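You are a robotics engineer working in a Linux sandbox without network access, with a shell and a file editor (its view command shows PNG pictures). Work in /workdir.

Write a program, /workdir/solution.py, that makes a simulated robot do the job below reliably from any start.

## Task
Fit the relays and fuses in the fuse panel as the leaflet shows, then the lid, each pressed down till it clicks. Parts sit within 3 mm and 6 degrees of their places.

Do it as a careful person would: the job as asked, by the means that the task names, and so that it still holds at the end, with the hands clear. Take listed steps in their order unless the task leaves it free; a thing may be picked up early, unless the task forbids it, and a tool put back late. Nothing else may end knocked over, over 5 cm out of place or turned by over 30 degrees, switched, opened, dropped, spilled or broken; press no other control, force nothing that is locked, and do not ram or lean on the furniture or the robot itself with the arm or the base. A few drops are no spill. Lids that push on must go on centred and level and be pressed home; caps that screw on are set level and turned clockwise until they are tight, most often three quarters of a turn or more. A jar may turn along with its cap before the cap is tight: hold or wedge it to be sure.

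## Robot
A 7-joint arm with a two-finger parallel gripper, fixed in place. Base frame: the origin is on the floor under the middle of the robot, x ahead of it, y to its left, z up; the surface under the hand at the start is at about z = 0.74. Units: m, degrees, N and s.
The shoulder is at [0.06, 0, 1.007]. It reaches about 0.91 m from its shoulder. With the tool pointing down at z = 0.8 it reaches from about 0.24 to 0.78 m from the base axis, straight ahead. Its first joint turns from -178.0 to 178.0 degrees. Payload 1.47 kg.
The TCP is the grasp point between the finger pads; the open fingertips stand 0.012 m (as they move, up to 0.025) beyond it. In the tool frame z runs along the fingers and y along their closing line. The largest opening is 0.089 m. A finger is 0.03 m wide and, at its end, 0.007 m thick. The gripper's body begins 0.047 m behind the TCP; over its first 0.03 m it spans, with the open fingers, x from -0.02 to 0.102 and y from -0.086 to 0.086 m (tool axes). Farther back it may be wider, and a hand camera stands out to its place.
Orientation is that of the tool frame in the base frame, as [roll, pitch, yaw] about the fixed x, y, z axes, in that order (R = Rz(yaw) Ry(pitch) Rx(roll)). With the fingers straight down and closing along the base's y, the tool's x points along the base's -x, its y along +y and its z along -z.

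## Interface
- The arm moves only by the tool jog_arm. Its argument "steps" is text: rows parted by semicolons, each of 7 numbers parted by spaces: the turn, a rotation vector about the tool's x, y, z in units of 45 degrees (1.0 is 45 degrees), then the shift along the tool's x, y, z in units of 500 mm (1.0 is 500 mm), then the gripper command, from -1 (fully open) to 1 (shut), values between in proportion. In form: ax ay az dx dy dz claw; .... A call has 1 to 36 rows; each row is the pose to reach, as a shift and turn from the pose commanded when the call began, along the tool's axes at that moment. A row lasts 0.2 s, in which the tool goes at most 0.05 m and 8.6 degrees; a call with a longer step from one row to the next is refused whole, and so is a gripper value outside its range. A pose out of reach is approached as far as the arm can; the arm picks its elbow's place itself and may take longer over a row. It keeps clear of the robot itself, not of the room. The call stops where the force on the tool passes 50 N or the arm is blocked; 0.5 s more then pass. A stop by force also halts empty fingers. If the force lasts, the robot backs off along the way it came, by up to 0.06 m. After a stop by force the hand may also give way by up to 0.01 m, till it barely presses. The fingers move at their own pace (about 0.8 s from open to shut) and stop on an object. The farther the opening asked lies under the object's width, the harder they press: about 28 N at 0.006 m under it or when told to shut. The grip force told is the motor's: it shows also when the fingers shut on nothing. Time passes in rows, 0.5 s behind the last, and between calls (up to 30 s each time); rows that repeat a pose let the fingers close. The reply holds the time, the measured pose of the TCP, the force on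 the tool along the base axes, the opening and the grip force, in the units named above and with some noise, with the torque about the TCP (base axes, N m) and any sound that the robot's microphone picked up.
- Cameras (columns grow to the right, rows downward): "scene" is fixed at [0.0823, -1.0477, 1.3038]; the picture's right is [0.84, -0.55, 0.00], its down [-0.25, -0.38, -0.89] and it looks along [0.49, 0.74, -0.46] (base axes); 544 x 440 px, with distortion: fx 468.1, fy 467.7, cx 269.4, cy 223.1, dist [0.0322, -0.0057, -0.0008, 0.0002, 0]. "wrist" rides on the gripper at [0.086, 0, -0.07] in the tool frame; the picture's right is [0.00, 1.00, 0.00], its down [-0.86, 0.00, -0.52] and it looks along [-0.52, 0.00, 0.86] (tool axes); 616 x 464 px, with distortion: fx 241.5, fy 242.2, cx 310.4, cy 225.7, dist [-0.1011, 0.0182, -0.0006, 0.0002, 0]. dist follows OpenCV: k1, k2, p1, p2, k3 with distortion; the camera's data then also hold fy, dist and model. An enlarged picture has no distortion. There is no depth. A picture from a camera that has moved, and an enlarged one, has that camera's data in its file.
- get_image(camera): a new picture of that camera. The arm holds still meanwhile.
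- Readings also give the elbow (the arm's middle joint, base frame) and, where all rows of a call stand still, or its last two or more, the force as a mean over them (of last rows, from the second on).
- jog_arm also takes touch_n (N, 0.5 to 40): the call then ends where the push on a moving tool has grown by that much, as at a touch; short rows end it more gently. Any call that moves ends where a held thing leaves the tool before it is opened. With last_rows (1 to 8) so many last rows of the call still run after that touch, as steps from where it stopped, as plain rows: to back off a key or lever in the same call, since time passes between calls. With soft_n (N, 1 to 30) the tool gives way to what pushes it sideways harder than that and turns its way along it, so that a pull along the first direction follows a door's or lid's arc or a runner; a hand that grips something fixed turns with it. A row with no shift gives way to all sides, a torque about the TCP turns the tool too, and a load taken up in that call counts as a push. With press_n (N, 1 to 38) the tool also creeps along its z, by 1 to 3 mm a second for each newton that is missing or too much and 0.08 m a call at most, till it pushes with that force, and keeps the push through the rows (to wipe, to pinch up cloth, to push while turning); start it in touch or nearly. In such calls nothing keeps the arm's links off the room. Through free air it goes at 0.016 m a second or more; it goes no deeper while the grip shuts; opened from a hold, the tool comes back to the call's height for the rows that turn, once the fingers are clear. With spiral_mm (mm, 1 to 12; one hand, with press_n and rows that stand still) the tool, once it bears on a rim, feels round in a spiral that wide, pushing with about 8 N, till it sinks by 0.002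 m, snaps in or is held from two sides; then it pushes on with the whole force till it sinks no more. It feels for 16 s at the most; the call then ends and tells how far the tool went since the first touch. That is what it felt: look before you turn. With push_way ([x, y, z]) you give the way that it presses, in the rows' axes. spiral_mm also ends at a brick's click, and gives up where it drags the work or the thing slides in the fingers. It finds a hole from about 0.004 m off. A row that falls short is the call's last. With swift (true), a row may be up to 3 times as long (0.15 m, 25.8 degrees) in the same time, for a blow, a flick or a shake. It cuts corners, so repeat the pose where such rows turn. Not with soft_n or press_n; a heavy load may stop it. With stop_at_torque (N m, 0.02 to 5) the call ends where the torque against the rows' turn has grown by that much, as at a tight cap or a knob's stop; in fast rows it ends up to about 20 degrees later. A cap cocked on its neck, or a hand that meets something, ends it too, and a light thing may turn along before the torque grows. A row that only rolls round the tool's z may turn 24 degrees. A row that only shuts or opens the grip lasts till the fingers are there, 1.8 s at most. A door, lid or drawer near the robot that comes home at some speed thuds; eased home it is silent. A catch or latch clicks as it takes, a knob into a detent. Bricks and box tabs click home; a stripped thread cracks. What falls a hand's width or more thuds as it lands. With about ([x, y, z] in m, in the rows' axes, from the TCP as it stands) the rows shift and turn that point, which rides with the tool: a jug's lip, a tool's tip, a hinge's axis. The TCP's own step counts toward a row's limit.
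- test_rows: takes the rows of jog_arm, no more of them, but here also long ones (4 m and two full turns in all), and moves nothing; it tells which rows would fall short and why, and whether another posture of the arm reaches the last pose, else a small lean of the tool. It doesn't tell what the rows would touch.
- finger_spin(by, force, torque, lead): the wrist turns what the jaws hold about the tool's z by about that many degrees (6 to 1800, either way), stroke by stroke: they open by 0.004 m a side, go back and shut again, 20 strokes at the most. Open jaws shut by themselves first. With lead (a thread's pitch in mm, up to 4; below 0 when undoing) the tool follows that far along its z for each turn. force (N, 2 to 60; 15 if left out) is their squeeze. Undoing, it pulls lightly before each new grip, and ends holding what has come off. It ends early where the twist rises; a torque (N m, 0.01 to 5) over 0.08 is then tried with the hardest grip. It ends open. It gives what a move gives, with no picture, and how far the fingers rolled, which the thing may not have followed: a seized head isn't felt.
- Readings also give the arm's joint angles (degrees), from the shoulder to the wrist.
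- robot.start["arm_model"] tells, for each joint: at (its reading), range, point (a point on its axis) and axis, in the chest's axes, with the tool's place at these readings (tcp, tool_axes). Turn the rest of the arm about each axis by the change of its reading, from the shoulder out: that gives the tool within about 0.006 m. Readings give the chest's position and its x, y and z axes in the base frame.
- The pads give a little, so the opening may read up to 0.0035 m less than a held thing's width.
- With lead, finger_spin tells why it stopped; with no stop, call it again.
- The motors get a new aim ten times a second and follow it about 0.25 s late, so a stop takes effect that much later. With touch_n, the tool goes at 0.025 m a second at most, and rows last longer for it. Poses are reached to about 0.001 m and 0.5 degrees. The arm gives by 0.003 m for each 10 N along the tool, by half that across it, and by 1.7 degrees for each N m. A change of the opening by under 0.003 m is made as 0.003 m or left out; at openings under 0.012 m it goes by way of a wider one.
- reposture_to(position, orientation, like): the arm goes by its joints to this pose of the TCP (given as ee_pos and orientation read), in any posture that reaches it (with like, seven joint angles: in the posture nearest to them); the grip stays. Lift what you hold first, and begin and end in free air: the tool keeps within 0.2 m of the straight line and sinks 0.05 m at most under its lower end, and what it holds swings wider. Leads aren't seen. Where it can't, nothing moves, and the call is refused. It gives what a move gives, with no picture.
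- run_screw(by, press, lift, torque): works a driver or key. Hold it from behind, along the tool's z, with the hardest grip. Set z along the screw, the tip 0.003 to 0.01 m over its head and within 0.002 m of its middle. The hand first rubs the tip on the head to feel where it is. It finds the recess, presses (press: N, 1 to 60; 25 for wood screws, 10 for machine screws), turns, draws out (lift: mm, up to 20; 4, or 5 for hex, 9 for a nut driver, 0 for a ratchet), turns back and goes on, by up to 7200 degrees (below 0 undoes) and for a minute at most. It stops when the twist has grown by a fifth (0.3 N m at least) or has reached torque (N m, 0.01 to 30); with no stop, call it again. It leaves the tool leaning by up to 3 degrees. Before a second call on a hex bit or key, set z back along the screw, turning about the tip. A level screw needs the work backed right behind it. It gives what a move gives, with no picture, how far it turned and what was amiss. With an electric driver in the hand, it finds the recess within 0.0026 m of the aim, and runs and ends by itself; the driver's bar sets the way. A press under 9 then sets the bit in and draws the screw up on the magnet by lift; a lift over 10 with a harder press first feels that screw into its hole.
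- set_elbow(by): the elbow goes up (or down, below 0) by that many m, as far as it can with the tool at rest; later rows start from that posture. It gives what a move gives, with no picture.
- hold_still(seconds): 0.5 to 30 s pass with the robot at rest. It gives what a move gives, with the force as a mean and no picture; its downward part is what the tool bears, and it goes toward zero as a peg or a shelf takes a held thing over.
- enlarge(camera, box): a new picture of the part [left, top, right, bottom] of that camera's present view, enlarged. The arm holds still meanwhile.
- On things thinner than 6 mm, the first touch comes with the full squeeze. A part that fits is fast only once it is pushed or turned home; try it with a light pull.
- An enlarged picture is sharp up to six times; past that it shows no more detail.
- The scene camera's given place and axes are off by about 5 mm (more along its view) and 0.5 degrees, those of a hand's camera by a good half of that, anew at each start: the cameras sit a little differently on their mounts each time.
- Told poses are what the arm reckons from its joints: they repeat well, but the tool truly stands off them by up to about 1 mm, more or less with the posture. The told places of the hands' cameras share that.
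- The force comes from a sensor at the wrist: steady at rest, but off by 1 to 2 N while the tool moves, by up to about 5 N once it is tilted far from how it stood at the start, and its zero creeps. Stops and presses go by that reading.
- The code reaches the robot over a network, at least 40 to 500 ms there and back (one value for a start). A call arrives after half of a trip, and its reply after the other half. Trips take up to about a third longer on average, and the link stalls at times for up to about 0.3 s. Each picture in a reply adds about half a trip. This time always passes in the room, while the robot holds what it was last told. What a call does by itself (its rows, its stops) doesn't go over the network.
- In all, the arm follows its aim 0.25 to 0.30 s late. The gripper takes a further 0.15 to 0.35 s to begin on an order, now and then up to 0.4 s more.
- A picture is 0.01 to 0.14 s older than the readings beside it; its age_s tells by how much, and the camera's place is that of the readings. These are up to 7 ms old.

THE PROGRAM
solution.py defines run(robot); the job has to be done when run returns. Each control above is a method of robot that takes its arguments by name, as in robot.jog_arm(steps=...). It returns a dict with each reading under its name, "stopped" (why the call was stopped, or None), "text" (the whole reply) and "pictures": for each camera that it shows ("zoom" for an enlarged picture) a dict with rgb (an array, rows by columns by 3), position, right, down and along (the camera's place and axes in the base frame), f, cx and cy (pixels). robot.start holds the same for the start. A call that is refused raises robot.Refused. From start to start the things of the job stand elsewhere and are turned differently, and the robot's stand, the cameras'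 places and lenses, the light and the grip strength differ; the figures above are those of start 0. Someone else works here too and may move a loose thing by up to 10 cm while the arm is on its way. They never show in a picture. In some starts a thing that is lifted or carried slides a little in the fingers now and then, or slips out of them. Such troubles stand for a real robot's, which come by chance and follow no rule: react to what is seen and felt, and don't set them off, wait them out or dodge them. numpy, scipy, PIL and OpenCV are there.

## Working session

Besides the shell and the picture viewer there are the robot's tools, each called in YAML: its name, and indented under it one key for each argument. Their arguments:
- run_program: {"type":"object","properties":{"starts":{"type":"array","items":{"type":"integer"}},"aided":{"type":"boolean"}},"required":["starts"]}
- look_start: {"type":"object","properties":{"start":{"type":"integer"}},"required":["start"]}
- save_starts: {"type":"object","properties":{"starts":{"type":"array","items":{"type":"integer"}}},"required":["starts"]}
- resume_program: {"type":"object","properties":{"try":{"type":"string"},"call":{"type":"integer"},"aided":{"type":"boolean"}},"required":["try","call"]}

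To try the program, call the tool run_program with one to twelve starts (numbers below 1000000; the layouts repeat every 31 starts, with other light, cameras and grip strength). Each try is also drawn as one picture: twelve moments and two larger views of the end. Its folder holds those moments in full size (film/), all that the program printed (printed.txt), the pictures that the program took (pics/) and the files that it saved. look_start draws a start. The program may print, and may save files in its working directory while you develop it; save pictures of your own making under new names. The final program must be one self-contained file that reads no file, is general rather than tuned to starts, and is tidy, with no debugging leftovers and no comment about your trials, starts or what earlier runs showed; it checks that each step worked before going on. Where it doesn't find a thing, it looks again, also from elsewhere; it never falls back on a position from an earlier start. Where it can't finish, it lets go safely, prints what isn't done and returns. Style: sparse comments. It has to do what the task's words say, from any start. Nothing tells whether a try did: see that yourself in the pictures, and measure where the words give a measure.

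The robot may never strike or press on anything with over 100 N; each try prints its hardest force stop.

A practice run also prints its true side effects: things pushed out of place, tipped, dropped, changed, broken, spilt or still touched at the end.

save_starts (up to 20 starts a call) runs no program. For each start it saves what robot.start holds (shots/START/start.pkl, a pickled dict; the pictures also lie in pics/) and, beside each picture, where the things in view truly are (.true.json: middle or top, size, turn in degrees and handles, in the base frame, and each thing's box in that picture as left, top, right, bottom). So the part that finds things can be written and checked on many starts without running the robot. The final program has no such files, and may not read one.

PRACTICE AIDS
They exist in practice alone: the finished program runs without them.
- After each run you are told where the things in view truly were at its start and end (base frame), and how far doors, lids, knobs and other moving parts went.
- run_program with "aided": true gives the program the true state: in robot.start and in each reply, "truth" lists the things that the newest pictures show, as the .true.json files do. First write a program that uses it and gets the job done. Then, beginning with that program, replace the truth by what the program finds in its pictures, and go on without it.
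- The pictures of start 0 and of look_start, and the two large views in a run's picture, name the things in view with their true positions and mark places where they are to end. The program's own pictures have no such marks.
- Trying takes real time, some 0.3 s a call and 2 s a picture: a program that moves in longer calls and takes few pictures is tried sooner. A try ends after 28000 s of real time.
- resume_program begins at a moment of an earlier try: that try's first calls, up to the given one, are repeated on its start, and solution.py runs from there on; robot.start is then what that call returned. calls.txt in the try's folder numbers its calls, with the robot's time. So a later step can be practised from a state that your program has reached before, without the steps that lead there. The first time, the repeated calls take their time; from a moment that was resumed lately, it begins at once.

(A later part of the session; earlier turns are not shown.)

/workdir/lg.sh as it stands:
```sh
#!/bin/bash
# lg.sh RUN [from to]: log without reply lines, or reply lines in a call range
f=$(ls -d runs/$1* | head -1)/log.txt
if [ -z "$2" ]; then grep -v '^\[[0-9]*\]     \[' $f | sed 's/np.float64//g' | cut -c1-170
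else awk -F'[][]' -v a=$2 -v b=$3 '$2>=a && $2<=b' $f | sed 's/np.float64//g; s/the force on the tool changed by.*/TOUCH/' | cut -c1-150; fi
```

View /workdir/v/a.png

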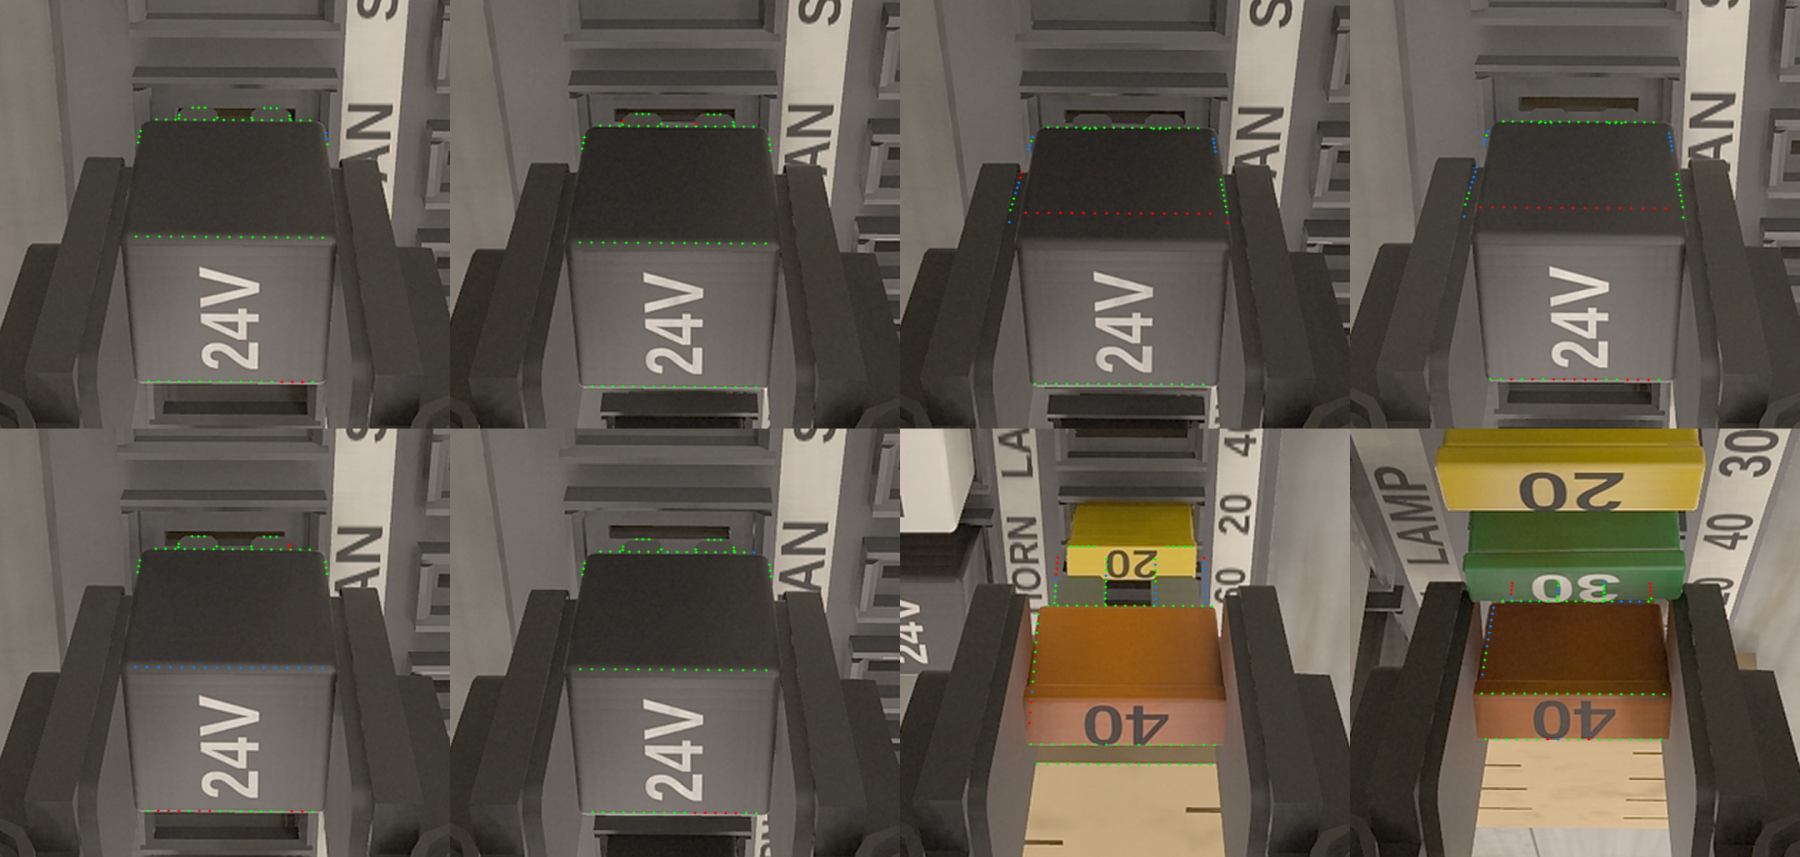

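```bash
cd /workdir && ./lg.sh 017 103 107 | cut -c1-100;  ./lg.sh 017 125 139 | cut -c1-100; ./lg.sh 017 176 180 | cut -c1-100;  ./lg.sh 017 199 203 | cut -c1-100; ./lg.sh 017 265 292 | cut -c1-100; ./lg.sh 017 1140 1152 | cut -c1-100
```

```text
[103]     [631.3 -20.  818. ] F [-0.2  0.3 -0.1] w 0.0279 stopped in row 5: TOUCH
[103] touch [0. 0.] [-0.56  0.83  9.24  0.1  -0.17 -0.03]
[104]     [631.5 -20.1 818. ] F [-1.3  0.3  3.2] w 0.0279
[105]     [631.5 -20.  818. ] F [-1.7 -0.1  5.9] w 0.0279
[106]     [631.1 -20.  818.1] F [-2.2  0.1 10.1] w 0.0279
[106] pushed False [-0.76  0.83  9.34  0.1   0.53  0.07] [-2.14 -0.03 10.69]
[107]     [631.1 -19.6 821.1] F [ 0.   0.3 -0.8] w 0.0279
[125]     [631.2 -20.9 818. ] F [-0.3  0.4 -0.8] w 0.0279 stopped in row 5: TOUCH
[125] touch [0.  0.9] [-0.62  1.04  9.81 -0.32  0.24 -0.04]
[126]     [631.1 -20.2 816.8] F [0.7 0.9 0.6] w 0.0279
[127]     [631.3 -20.2 815.8] F [-1.3  2.4  3.7] w 0.0279
[128]     [631.3 -20.1 815.3] F [-1.2  2.   5.8] w 0.0279
[129]     [631.3 -20.2 814.8] F [0.3 2.3 7.1] w 0.0279
[130]     [631.1 -20.2 813.1] F [0.2 2.3 7.9] w 0.0279
[131]     [631.2 -20.2 812.7] F [-1.7  2.4 11.7] w 0.0279
[132]     [631.  -20.1 812.3] F [-1.3  2.  13. ] w 0.0279
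[133]     [631.1 -20.1 811.9] F [-2.8  2.2 16.1] w 0.0279
[134]     [631.2 -20.1 811.6] F [-2.1  2.5 18.4] w 0.0279
[135]     [631.3 -20.2 809.9] F [-0.1  2.2 17.3] w 0.0279
[136]     [631.2 -20.1 807.8] F [-0.9  2.  19.6] w 0.0279
[137]     [631.2 -20.  807.8] F [-1.2  1.5 22.4] w 0.0279
[138]     [631.2 -20.  807.8] F [-1.8  2.5 25.3] w 0.0279
[139]     [631.2 -19.9 807.6] F [-1.8  2.  27.7] w 0.0279 heard: snap
[139] pushed True [-1.29  0.15 -0.58 -0.12  1.44  0.01] [-1.67  1.77 28.47]
[176]     [ 630.8 -101.8  818.7] F [-0.2  0.3 -0.1] w 0.0279 stopped in row 5: TOUCH
[176] touch [0. 0.] [-0.3   0.83  9.45  0.39 -0.07 -0.18]
[177]     [ 631.  -101.9  818.7] F [-1.7  0.7  3.2] w 0.0279
[178]     [ 631.2 -102.1  818.7] F [-1.4  0.1  5. ] w 0.0279
[179]     [ 631.2 -102.1  818.7] F [-2.1 -0.1  8.4] w 0.0279
[179] pushed False [-0.64  0.95  9.45  0.08 -0.17 -0.27] [-1.7  -0.57  9.2 ]
[180]     [ 630.8 -102.   821.7] F [-0.5  0.5 -0.8] w 0.0279
[199]     [ 630.5 -102.4  818.9] F [-0.7  0.5  0.4] w 0.0279 stopped in row 5: TOUCH
[199] touch [0.  0.9] [ 0.13  0.79  9.33  0.12 -0.25 -0.36]
[200]     [ 630.8 -102.5  818.9] F [-1.7  0.8  3.3] w 0.0279
[201]     [ 630.8 -102.4  818.9] F [-2.   0.6  5.9] w 0.0279
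[202]     [ 630.7 -102.4  818.9] F [-1.9  0.3  8.4] w 0.0279
[202] pushed False [-0.19  0.91  9.33  0.32 -0.05 -0.37] [-1.43 -0.02  9.06]
[203]     [ 630.3 -102.5  821.9] F [-0.5  0.4 -0.7] w 0.0279
[265]     [ 628.7 -101.1  818.6] F [-0.4  0.5 -0.1] w 0.0279 stopped in row 5: TOUCH
[265] touch [1.4 0.9] [ 1.9   0.42  9.81 -0.19 -0.33  0.42]
[266]     [ 629.  -101.1  818.6] F [-1.4  0.8  3.1] w 0.0279
[267]     [ 630.  -100.4  817.3] F [1.4 0.6 2.9] w 0.0279
[268]     [ 629.7 -100.6  816. ] F [1.9 1.2 3.9] w 0.0279
[269]     [ 629.9 -100.5  815.1] F [0.6 1.5 6.4] w 0.0279
[270]     [ 629.7 -100.4  813.9] F [2.  1.7 7.5] w 0.0279
[271]     [ 629.7 -100.4  813.7] F [1.1 1.9 9.4] w 0.0279
[272]     [ 629.6 -100.4  812.9] F [-0.3  2.4 12.2] w 0.0279
[273]     [ 629.5 -100.4  812.4] F [-0.4  1.9 15.1] w 0.0279
[274]     [ 629.7 -100.5  812.1] F [-1.3  2.1 17.1] w 0.0279
[275]     [ 629.7 -100.5  812.1] F [-1.1  1.9 20.1] w 0.0279
[276]     [ 629.7 -100.4  812. ] F [-0.8  1.2 22.6] w 0.0279
[277]     [ 629.9 -100.5  811.7] F [-2.1  2.5 26.8] w 0.0279
[277] pushed False [ 0.07 -0.2   2.91 -0.19  0.77  0.41] [-1.77  1.97 27.69]
[278]     [ 630.5 -100.5  811.6] F [0.5 0.5 0.1] w 0.0279
[279]     [ 630.1 -100.5  811.2] F [-0.2  0.5 -0.2] w 0.036
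[280]     [ 630.1 -100.   857.1] F [-0.2  0.5 -0.6] w 0.036
[281]     [ 630.5 -102.1  858.5] F [-0.3  0.7 -0.5] w 0
[281] travel 2 drift 16.9 [  4.3  28.3 -16.9  98.6   9.7  54.6  74.4]
[282]     [ 630.6 -101.4  839. ] F [-0.4  0.6 -0.4] w 0
[283]     [ 630.6 -101.4  839.2] F [-0.3  0.6 -0.4] w 0
[284]     [ 630.3 -101.2  830.4] F [-0.7  0.5  0.2] w 0 stopped in row 7: TOUCH
[285]     [ 630.6 -101.1  830.3] F [-1.7  0.8  2.9] w 0
[286]     [ 630.7 -101.5  830.4] F [-3.2  1.1  6.1] w 0
[287]     [ 630.7 -101.5  830.4] F [-0.7  0.8  7.7] w 0
[288]     [ 631.1 -101.5  830.3] F [-2.8  1.4 12.3] w 0
[289]     [ 631.1 -101.4  830.3] F [-1.3  0.3 14. ] w 0
[290]     [ 630.8 -101.3  830.2] F [-1.   0.6 16.2] w 0
[291]     [ 630.8 -101.3  830.2] F [-1.9  0.9 19.3] w 0
[292]     [ 629.8 -101.1  826.2] F [-1.2  1.3 16.8] w 0 heard: snap
[292] pressed on -1.29 [-0.88  0.66 17.19]
[1140]     [579.6 -14.8 820.4] F [-0.8  0.8 -1. ] w 0.0289 stopped in row 4: TOUCH
[1140] touch [0. 0.] [-0.07  0.79 11.53  0.06  0.13 -0.26]
[1141]     [579.6 -14.2 819.2] F [-0.1  2.5  0.7] w 0.0289
[1142]     [579.7 -14.4 817.9] F [-0.8  3.   3.4] w 0.0289
[1143]     [579.8 -14.2 817.1] F [-1.7  3.1  5.7] w 0.0289
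[1144]     [579.8 -14.1 816.5] F [-0.5  3.3  7.4] w 0.0289
[1145]     [579.5 -14.4 813.9] F [-0.4  3.4  6.7] w 0.0289
[1146]     [579.5 -14.4 813.8] F [-2.1  3.4 11. ] w 0.0289
[1147]     [579.4 -14.4 813.3] F [-2.3  2.9 13.5] w 0.0289
[1148]     [579.3 -14.3 813.1] F [-2.   2.2 14.7] w 0.0289
[1149]     [579.3 -14.3 812.5] F [-3.7  2.3 18.8] w 0.0289
[1150]     [579.4 -14.3 812.3] F [-3.8  1.7 21.7] w 0.0289
[1151]     [579.5 -14.3 812. ] F [-3.5  2.  24.4] w 0.0289
[1152]     [580.2 -14.  807.8] F [-0.5  2.  19.6] w 0.0289 heard: snap
[1152] pushed True [-1.25 -0.07 -1.06 -0.04  1.13 -0.16] [ 0.42  1.37 20.54]
```

```bash
cd /workdir && wc -l src/* && cat src/a_base.py src/b_vision.py
```

```text
  152 src/a_base.py
  323 src/b_vision.py
  137 src/c_things.py
   94 src/d_room.py
  232 src/e_arm.py
  139 src/f_finding.py
  130 src/g_parts.py
  224 src/h_eyes.py
  214 src/i_plans.py
  258 src/j_hands.py
   95 src/z_job.py
 1998 total
"""Fit the relays, the fuses and the lid of the fuse panel."""
import heapq
import itertools

import cv2
import numpy as np
from scipy.optimize import least_squares
from scipy.spatial.transform import Rotation

MM = 0.001
EX, EY, EZ = np.eye(3)


# ---------------------------------------------------------------- geometry

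def skew(v):
    return np.array([[0.0, -v[2], v[1]], [v[2], 0.0, -v[0]], [-v[1], v[0], 0.0]])


def rotation(vector):
    angle = np.sqrt(vector[0] ** 2 + vector[1] ** 2 + vector[2] ** 2)
    if angle < 1e-12:
        return np.eye(3)
    k = skew(np.asarray(vector) / angle)
    return np.eye(3) + np.sin(angle) * k + (1 - np.cos(angle)) * k @ k


def rotvec(matrix):
    return Rotation.from_matrix(matrix).as_rotvec()


def pose(position=(0, 0, 0), matrix=None):
    out = np.eye(4)
    out[:3, 3] = position
    if matrix is not None:
        out[:3, :3] = matrix
    return out


def shift(x=0.0, y=0.0, z=0.0):
    return pose((x, y, z))


def turn(axis, degrees):
    return pose(matrix=rotation(np.asarray(axis) * np.radians(degrees)))


def inverse(t):
    return pose(-t[:3, :3].T @ t[:3, 3], t[:3, :3].T)


def apply(t, points):
    return np.asarray(points) @ t[:3, :3].T + t[:3, 3]


def unit(v):
    return np.asarray(v) / max(np.linalg.norm(v), 1e-12)


def heading(v):
    return np.degrees(np.arctan2(v[1], v[0]))


def wrap(degrees, period=360.0):
    return (degrees + period / 2) % period - period / 2


def gap(a, b):
    """Distance and angle in degrees between two poses."""
    cosine = (np.trace(a[:3, :3].T @ b[:3, :3]) - 1) / 2
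    return np.linalg.norm(a[:3, 3] - b[:3, 3]), np.degrees(np.arccos(np.clip(cosine, -1, 1)))


def blend(a, b, share):
    step = rotvec(a[:3, :3].T @ b[:3, :3])
    return pose(a[:3, 3] + share * (b[:3, 3] - a[:3, 3]), a[:3, :3] @ rotation(share * step))


def tool_down(position, yaw, lean=0.0):
    """Fingers down, camera toward `yaw`; a positive lean lifts the camera's side."""
    return pose(position) @ turn(EZ, yaw) @ turn(EY, -lean) @ turn(EX, 180)


# -------------------------------------------------------------- kinematics

class Kinematics:
    def __init__(self, start):
        model = start["arm_model"]
        chest = pose(start["chest position"], np.array(start["chest axes"]).T)
        self.at = np.radians(model["at"])
        self.low, self.high = np.radians(model["range"]).T
        self.points = apply(chest, model["point"])
        self.axes = np.array([unit(chest[:3, :3] @ a) for a in model["axis"]])
        tool = Rotation.from_matrix(np.array(model["tool_axes"]).T).as_matrix()
        self.tool = chest @ pose(model["tcp"], tool)
        self.shoulder = self.points[0]
        self.cross = np.array([skew(a) for a in self.axes])
        self.cross2 = self.cross @ self.cross

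    def forward(self, q):
        """Tool pose, and each joint's point and axis."""
        d = (q - self.at)[:, None, None]
        turns = np.eye(3) + np.sin(d) * self.cross + (1 - np.cos(d)) * self.cross2
        r, t = np.eye(3), np.zeros(3)
        points, axes = np.empty((7, 3)), np.empty((7, 3))
        for i in range(7):
            points[i], axes[i] = r @ self.points[i] + t, r @ self.axes[i]
            r = r @ turns[i]
            t = points[i] - r @ self.points[i]
        return pose(t, r) @ self.tool, points, axes

    def solve(self, target, seed, rounds=40):
        """Joint angles near the seed that reach the target, or None."""
        q = np.array(seed, float)
        margin = np.radians(4)
        low, high = self.low + margin, self.high - margin
        low[3] = np.radians(27)
        for _ in range(rounds):
            tool, points, axes = self.forward(q)
            miss = np.r_[target[:3, 3] - tool[:3, 3], 0.3 * rotvec(target[:3, :3] @ tool[:3, :3].T)]
            if miss @ miss < 1e-7:
                return q
            jac = np.vstack([np.cross(axes, tool[:3, 3] - points).T, 0.3 * axes.T])
            free = np.array([1, 1, 0.3, 1, 1, 1, 1.0])
            for _ in range(2):
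                step = free * (jac.T @ np.linalg.solve((jac * free) @ jac.T + 1e-4 * np.eye(6), miss))
                stuck = ((q <= low) & (step < 0)) | ((q >= high) & (step > 0))
                if not stuck.any():
                    break
                free[stuck] = 0
            q = np.clip(q + step * min(1, 0.5 / max(np.abs(step).max(), 1e-9)), low, high)
        return None

    def postures(self, target):
        """Elbow-up postures that reach the target, the roomiest first."""
        wrist = apply(target, (0, 0, -0.247)) - self.shoulder
        reach = np.linalg.norm(wrist)
        if reach > 0.73:
            return []
        bearing = heading(wrist)
        last = wrap(bearing - heading(target[:3, 0] + 0.01 * target[:3, 2]))
        arm = np.interp(reach, [0.3, 0.5, 0.7], [-15, 15, 55]), np.interp(reach, [0.3, 0.5, 0.7], [130, 95, 40])
        found = []
        for roll in [last] + [last - 360 * np.sign(last)] * bool(abs(last) > 110):
            seed = np.radians([bearing, arm[0], 0, arm[1], 0, 70, np.clip(roll, -160, 160)])
            q = self.solve(target, seed)
            if q is not None and abs(q[2]) < np.radians(60):
                found.append(q)
        return sorted(found, key=lambda q: -self.room(q))

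    def room(self, q):
        return np.degrees(np.minimum(q - self.low, self.high - q).min())


# ------------------------------------------------------------------ camera

CAMERA = pose((0.086, 0, -0.0706), np.array([[0, 1, 0], [-0.8563, 0, -0.5165], [-0.5165, 0, 0.8563]]).T)


class View:
    """One picture of the wrist camera; `mount` corrects the told camera pose."""

    def __init__(self, picture, mount):
        self.rgb = np.asarray(picture["rgb"], np.float32)
        axes = np.array([picture["right"], picture["down"], picture["along"]]).T
        self.told = pose(picture["position"], Rotation.from_matrix(axes).as_matrix())
        self.mount = mount
        self.focal = np.array([picture["f"], picture.get("fy", picture["f"])])
        self.centre = np.array([picture["cx"], picture["cy"]])
        self.dist = np.array(picture.get("dist", np.zeros(5)), float)
        self.size = np.array(self.rgb.shape[1::-1])
        self.screens = []
        self.cache = {}

    @property
    def camera(self):
        return self.told @ self.mount

    def pixels(self, points):
        """Pixels of points that are given in the camera's frame."""
        xy = points[..., :2] / np.maximum(points[..., 2:], 1e-3)
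        if self.dist.any():
            k1, k2, p1, p2, k3 = self.dist
            x, y = xy[..., 0], xy[..., 1]
            r2 = np.minimum(x * x + y * y, 4.0)
            k = 1 + r2 * (k1 + r2 * (k2 + r2 * k3))
            xy = np.stack([x * k + 2 * p1 * x * y + p2 * (r2 + 2 * x * x),
                           y * k + 2 * p2 * x * y + p1 * (r2 + 2 * y * y)], -1)
        return xy * self.focal + self.centre

    def project(self, points):
        return self.pixels(apply(inverse(self.camera), points))

    def inside(self, pixels, border=0):
        return np.all((pixels >= border) & (pixels <= self.size - 1 - border), -1)

    def on_plane(self, pixels, height):
        """Where the rays through these pixels meet a level plane."""
        matrix = np.array([[self.focal[0], 0, self.centre[0]], [0, self.focal[1], self.centre[1]], [0, 0, 1]])
        xy = cv2.undistortPoints(np.array(pixels, float).reshape(-1, 1, 2), matrix, self.dist)[:, 0]
        camera = self.camera
        rays = np.c_[xy, np.ones(len(xy))] @ camera[:3, :3].T
        return camera[:3, 3] + rays * (height - camera[2, 3]) / np.minimum(rays[:, 2:], -1e-3)

    def colours(self, pixels, image=None):
        image = self.rgb if image is None else image
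        grid = pixels.astype(np.float32).reshape(len(pixels), -1, 2)
        out = cv2.remap(image, grid, None, cv2.INTER_LINEAR, borderMode=cv2.BORDER_REPLICATE)
        return out.reshape(pixels.shape[:-1] + image.shape[2:])

    def slopes(self, blur):
        """The blurred picture, and its gradients along the columns and the rows."""
        blur = max(round(2 * blur) / 2, 0.5)
        if blur not in self.cache:
            soft = cv2.GaussianBlur(self.rgb, (0, 0), blur)
            gain = np.hypot(blur, 1.0) / 8
            self.cache[blur] = soft, *(cv2.Sobel(soft, cv2.CV_32F, *order, scale=gain) for order in ((1, 0), (0, 1)))
        return self.cache[blur]

    def hidden(self, points):
        """Which of these points lie behind the hand or another known thing."""
        out = np.zeros(len(points), bool)
        for place, solid in self.screens:
            back = inverse(place)
            out |= solid.blocks(apply(back, self.camera[:3, 3]), apply(back, points))
        return out


# ------------------------------------------------------------------ shapes

BRIGHT, DARK, EITHER = np.ones(3), -np.ones(3), np.zeros(3)


def spaced(half, step):
    count = max(int(round(2 * half / step)), 1)
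    return (np.arange(count) + 0.5) * 2 * half / count - half


def rounded_edges(eye, points, tangents, a, b, radius):
    """Where edges between the faces a and b show: points, tangents, outward ways, and which are creases."""
    sight = eye - points
    sight /= np.linalg.norm(sight, axis=1, keepdims=True)
    normals = np.cross(tangents, sight)
    normals /= np.linalg.norm(normals, axis=1, keepdims=True) + 1e-12
    na, nb = (normals * a).sum(1), (normals * b).sum(1)
    normals *= np.sign(na + nb + 1e-12)[:, None]
    crease = np.minimum((sight * a).sum(1), (sight * b).sum(1)) > 0.2
    keep = crease | (na * nb >= 0)
    points = points + radius * np.where(crease[:, None], (a + b) / 2 ** 0.5, normals)
    return points[keep], tangents[keep], normals[keep], crease[keep]


class Block:
    """A box with rounded edges, given by its ranges in mm."""

    def __init__(self, x, y, z, tint=EITHER, radius=0.0, trim=0.0, step=1.5, weight=1.0, floor=True):
        low, high = np.array([x, y, z], float).T * MM
        self.middle, self.half = (low + high) / 2, (high - low) / 2
        self.tint, self.radius, self.weight = tint, radius * MM, weight
        core = self.half - self.radius
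        rows = []
        for i, j, k in ((0, 1, 2), (1, 2, 0), (2, 0, 1)):
            if core[i] - trim * MM < 0.6 * MM:
                continue
            for along, sj, sk in itertools.product(spaced(core[i] - trim * MM, step * MM), (-1, 1), (-1, 1)):
                t, a, b = np.eye(3)[i], sj * np.eye(3)[j], sk * np.eye(3)[k]
                if floor or a[2] + b[2] >= 0:
                    rows.append([self.middle + along * t + core[j] * a + core[k] * b, t, a, b])
        self.rim = np.array(rows).reshape(-1, 4, 3).transpose(1, 0, 2)

    def outline(self, eye):
        return rounded_edges(eye, *self.rim, self.radius)

    def blocks(self, eye, points):
        rays = points - eye
        rays[np.abs(rays) < 1e-9] = 1e-9
        half = np.maximum(self.half - 0.3 * self.radius, 1e-5)
        t1, t2 = (self.middle - half - eye) / rays, (self.middle + half - eye) / rays
        near, far = np.minimum(t1, t2).max(1), np.maximum(t1, t2).min(1)
        return (near < far) & (near < 1 - 1e-3) & (far > 0)


class Can(Block):
    """An upright cylinder with a rounded top."""

    def __init__(self, radius, z, rounding):
        super().__init__((-radius, radius), (-radius, radius), z, radius=rounding)
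        self.girth = radius * MM

    def outline(self, eye):
        bearing = np.arctan2(eye[1], eye[0])
        spread = np.arccos(min(self.girth / (np.hypot(eye[0], eye[1]) + 1e-9), 1))
        heights = self.middle[2] + spaced(self.half[2] - self.radius, 1.5 * MM)
        sides = np.repeat([bearing - spread, bearing + spread], len(heights))
        out = np.c_[np.cos(sides), np.sin(sides), 0 * sides]
        wall = (self.girth * out + np.outer(np.tile(heights, 2), EZ), np.tile(EZ, (len(out), 1)), out,
                np.zeros(len(out), bool))
        ring = np.arange(48) * np.pi / 24
        radial = np.c_[np.cos(ring), np.sin(ring), 0 * ring]
        rim = (self.girth - self.radius) * radial + (self.middle[2] + self.half[2] - self.radius) * EZ
        top = rounded_edges(eye, rim, np.cross(EZ, radial), radial, np.tile(EZ, (48, 1)), self.radius)
        return [np.concatenate(pair) for pair in zip(wall, top)]

    def blocks(self, eye, points):
        rays = points - eye
        rays[np.abs(rays) < 1e-9] = 1e-9
        a, b = (rays[:, :2] ** 2).sum(1), rays[:, :2] @ eye[:2]
        root = np.sqrt(np.maximum(b * b - a * (eye[:2] @ eye[:2] - (self.girth - 0.3 * self.radius) ** 2), 0))
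        z1, z2 = [(self.middle[2] + s * (self.half[2] - 0.3 * self.radius) - eye[2]) / rays[:, 2] for s in (-1, 1)]
        near = np.maximum((-b - root) / a, np.minimum(z1, z2))
        far = np.minimum((-b + root) / a, np.maximum(z1, z2))
        return (near < far) & (near < 1 - 1e-3) & (far > 0)


class Patch:
    """A level rectangle that is brighter or darker than what surrounds it."""

    def __init__(self, x, y, z, tint, step=2.0, weight=1.0):
        low, high = np.array([x, y, (z, z)], float).T * MM
        middle, half = (low + high) / 2, (high - low) / 2
        self.tint, self.radius, self.weight = tint, 0.0, weight
        rows = []
        for i, sign in itertools.product((0, 1), (-1, 1)):
            t, out = np.eye(3)[i], sign * np.eye(3)[1 - i]
            for along in spaced(half[i] - 0.6 * MM, min(step * MM, half[i] / 3 + 0.4 * MM)):
                rows.append([middle + along * t + half[1 - i] * out, t, out])
        self.rim = np.array(rows).transpose(1, 0, 2)

    def outline(self, eye):
        return *self.rim, np.zeros(self.rim.shape[1], bool)

    def blocks(self, eye, points):
        return np.zeros(len(points), bool)


def agreement(fall, colour, tints):
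    """How well colour steps go with the expected tint, from 0 to 1."""
    ratio = fall / (colour + 15)
    signed = (ratio * tints[:, None]).sum(2) / (np.linalg.norm(tints, axis=1)[:, None] + 1e-9)
    return np.where(tints.any(1)[:, None], np.clip(5 * signed / (np.linalg.norm(ratio, axis=2) + 1e-6), 0, 1), 1)


class Outline:
    """The visible edges of a shape at a pose, as samples in one view."""

    def __init__(self, view, shape, place):
        local = inverse(view.camera) @ place
        eye = inverse(local)[:3, 3]
        pieces = [solid.outline(eye) for solid in shape]
        points, tangents, normals, crease = (np.concatenate(v) for v in zip(*pieces))
        owner = np.repeat(np.arange(len(shape)), [len(p[0]) for p in pieces])
        seen = apply(local, points)
        pixels = view.pixels(seen)
        along = view.pixels(apply(local, points + MM * tangents)) - pixels
        outward = view.pixels(apply(local, points + MM * normals)) - pixels
        length = np.linalg.norm(along, axis=1)
        scale = view.focal[0] * MM / np.maximum(seen[:, 2], 0.01)
        keep = (seen[:, 2] > 0.03) & view.inside(pixels, 3) & (length > 0.25 * scale)
        for i, solid in enumerate(shape):
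            if not isinstance(solid, Patch):
                keep &= (owner == i) | ~solid.blocks(eye, points + 0.2 * MM * normals)
        keep[keep] = ~view.hidden(apply(place, points[keep]))
        across = np.c_[along[:, 1], -along[:, 0]] / (length[:, None] + 1e-9)
        across *= np.where((across * outward).sum(1) < 0, -1, 1)[:, None]
        self.points, self.pixels, self.across = points[keep], pixels[keep], across[keep]
        self.owner, self.scale, self.crease = owner[keep], scale[keep], crease[keep]
        self.tints = np.array([solid.tint for solid in shape])[self.owner] * ~self.crease[:, None]
        self.blur = np.array([solid.radius / MM for solid in shape])[self.owner] * self.crease
        self.weights = np.array([solid.weight for solid in shape])[self.owner] * np.where(self.crease, 0.5, 1)
        self.weights *= np.minimum(length / scale, 1)[keep]

    def find_edges(self, view, reach):
        """Offset in pixels from each sample to the edge within `reach` mm, and that edge's strength."""
        reach = np.maximum((reach + 0.5 * self.blur) * self.scale, 1.5)[:, None]
        span = int(np.ceil(np.median(reach) * 1.3)) + 4
        steps = np.arange(-span, span + 1.0)
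        side = np.c_[-self.across[:, 1], self.across[:, 0]] * np.clip(0.35 * self.scale, 0.5, 2.0)[:, None]
        line = self.pixels[:, None] + steps[:, None] * self.across[:, None]
        profile = sum(view.colours(line + k * side[:, None]) for k in (-2, -1, 0, 1, 2)) / 5
        fall = (profile[:, :-4] + 2 * profile[:, 1:-3] - 2 * profile[:, 3:-1] - profile[:, 4:]) / 6
        power, gate = np.linalg.norm(fall, axis=2), agreement(fall, profile[:, 2:-2], self.tints)
        left, mid, right = power[:, :-2], power[:, 1:-1], power[:, 2:]
        steps = steps[3:-3]
        strength = (mid * gate[:, 1:-1]) * ((mid >= left) & (mid >= right))
        best = (strength / (strength + 12) * np.exp(-0.5 * (steps / reach) ** 2)).argmax(1)
        at = np.arange(len(best)), best
        bend = np.minimum(left[at] - 2 * mid[at] + right[at], -1e-6)
        return steps[best] + np.clip(0.5 * (left[at] - right[at]) / bend, -0.5, 0.5), strength[at]


def sweep(view, shape, place, ways, span, step=1.0, most=90):
    """Slides an outline up to `span` mm along two ways; gives its best score and pose."""
    line = Outline(view, shape, place)
    if len(line.points) < 12:
        return 0.0, place
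    some = np.linspace(0, len(line.points) - 1, min(most, len(line.points))).astype(int)
    points, pixels, across = apply(place, line.points[some]), line.pixels[some], line.across[some]
    rates = np.stack([view.project(points + MM * np.asarray(way)) - pixels for way in ways], 1)
    ticks = np.arange(-span, span + step / 2, step)
    offsets = np.stack(np.meshgrid(ticks, ticks), -1).reshape(-1, 2)
    spots = pixels[:, None] + offsets @ rates
    colour, columns, rows = (view.colours(spots, image) for image in view.slopes(0.6 * step * np.median(line.scale)))
    ax, ay = across.T.astype(np.float32)[:, :, None, None]
    fall = -(columns * ax + rows * ay)
    strength = np.linalg.norm(fall, axis=2) * agreement(fall, colour, line.tints[some].astype(np.float32))
    strength = np.maximum(strength - np.linalg.norm(columns * ay - rows * ax, axis=2), 0)
    scores = line.weights[some] @ (strength / (strength + 6) - 0.25) * len(line.points) / len(some)
    return scores.max(), shift(*(offsets[scores.argmax()] * MM) @ np.asarray(ways)) @ place


class Fit:
    """Fits parameters so that outlines lie on picture edges.

    `scene(x)` lists (view, shape, pose) for the parameters x, which start at zero;
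    `spread` is how far each of them is believed to stray.
    """

    def __init__(self, scene, spread, reaches=(2.5, 1.5, 1.0, 0.6, 0.4), faint=3.0):
        spread = np.array(spread, float)
        self.x = np.zeros(len(spread))
        self.support, self.evidence, self.seen, self.error, self.shares = 0.0, 0.0, 0, spread, {}
        for reach in reaches:
            marks = []
            for view, shape, place in scene(self.x):
                line = Outline(view, shape, place)
                if len(line.points) < 3:
                    marks.append(None)
                    continue
                offset, strength = line.find_edges(view, reach)
                marks.append((line, line.pixels + offset[:, None] * line.across, strength))
            if not any(marks):
                return

            def misses(x):
                return np.concatenate([
                    ((view.project(apply(place, m[0].points)) - m[1]) * m[0].across).sum(1) / m[0].scale
                    for (view, _, place), m in zip(scene(x), marks) if m])

            found = [m for m in marks if m]
            strength = np.concatenate([m[2] for m in found])
            weights = np.concatenate([m[0].weights for m in found])
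            pixel = np.concatenate([1 / m[0].scale for m in found])
            blur = np.concatenate([m[0].blur for m in found])
            trust = strength ** 2 / (strength ** 2 + faint ** 2)
            miss = misses(self.x)
            jac = np.array([(misses(self.x + 1e-3 * s * e) - miss) / 1e-3
                            for s, e in zip(spread, np.eye(len(spread)))]).T
            noise = 0.25 + 0.5 * pixel + blur
            step = np.zeros(len(spread))
            for _ in range(4):
                soft = np.maximum(0.4 * reach, 0.5 * pixel) + blur
                w = weights * trust / (1 + ((miss + jac @ step) / soft) ** 2) / noise ** 2
                normal = (jac.T * w) @ jac + np.eye(len(spread))
                step = -np.linalg.solve(normal, jac.T @ (w * miss) + self.x / spread)
            self.x = self.x + step * spread
        hits = trust * (np.abs(miss + jac @ step) < 0.25 + 0.6 * pixel + 0.7 * blur)
        owner = np.concatenate([m[0].owner for m in found])
        self.shares = {i: (hits[owner == i].sum(), (owner == i).sum()) for i in np.unique(owner)}
        self.support, self.seen = (weights * hits).sum() / weights.sum(), len(hits)
        self.evidence = (weights * (hits - 0.4)).sum()
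        self.error = np.sqrt(np.diag(np.linalg.inv(normal))) * spread


def twist(x):
    return pose(x[:3], rotation(x[3:6]))


def slide(x):
    """A small move on a level surface: x, y, turn, z."""
    return pose((x[0], x[1], x[3]), rotation(x[2] * EZ))


def about(point, move):
    """The same move, turning about a point."""
    return pose(point) @ move @ pose(-np.asarray(point))
```

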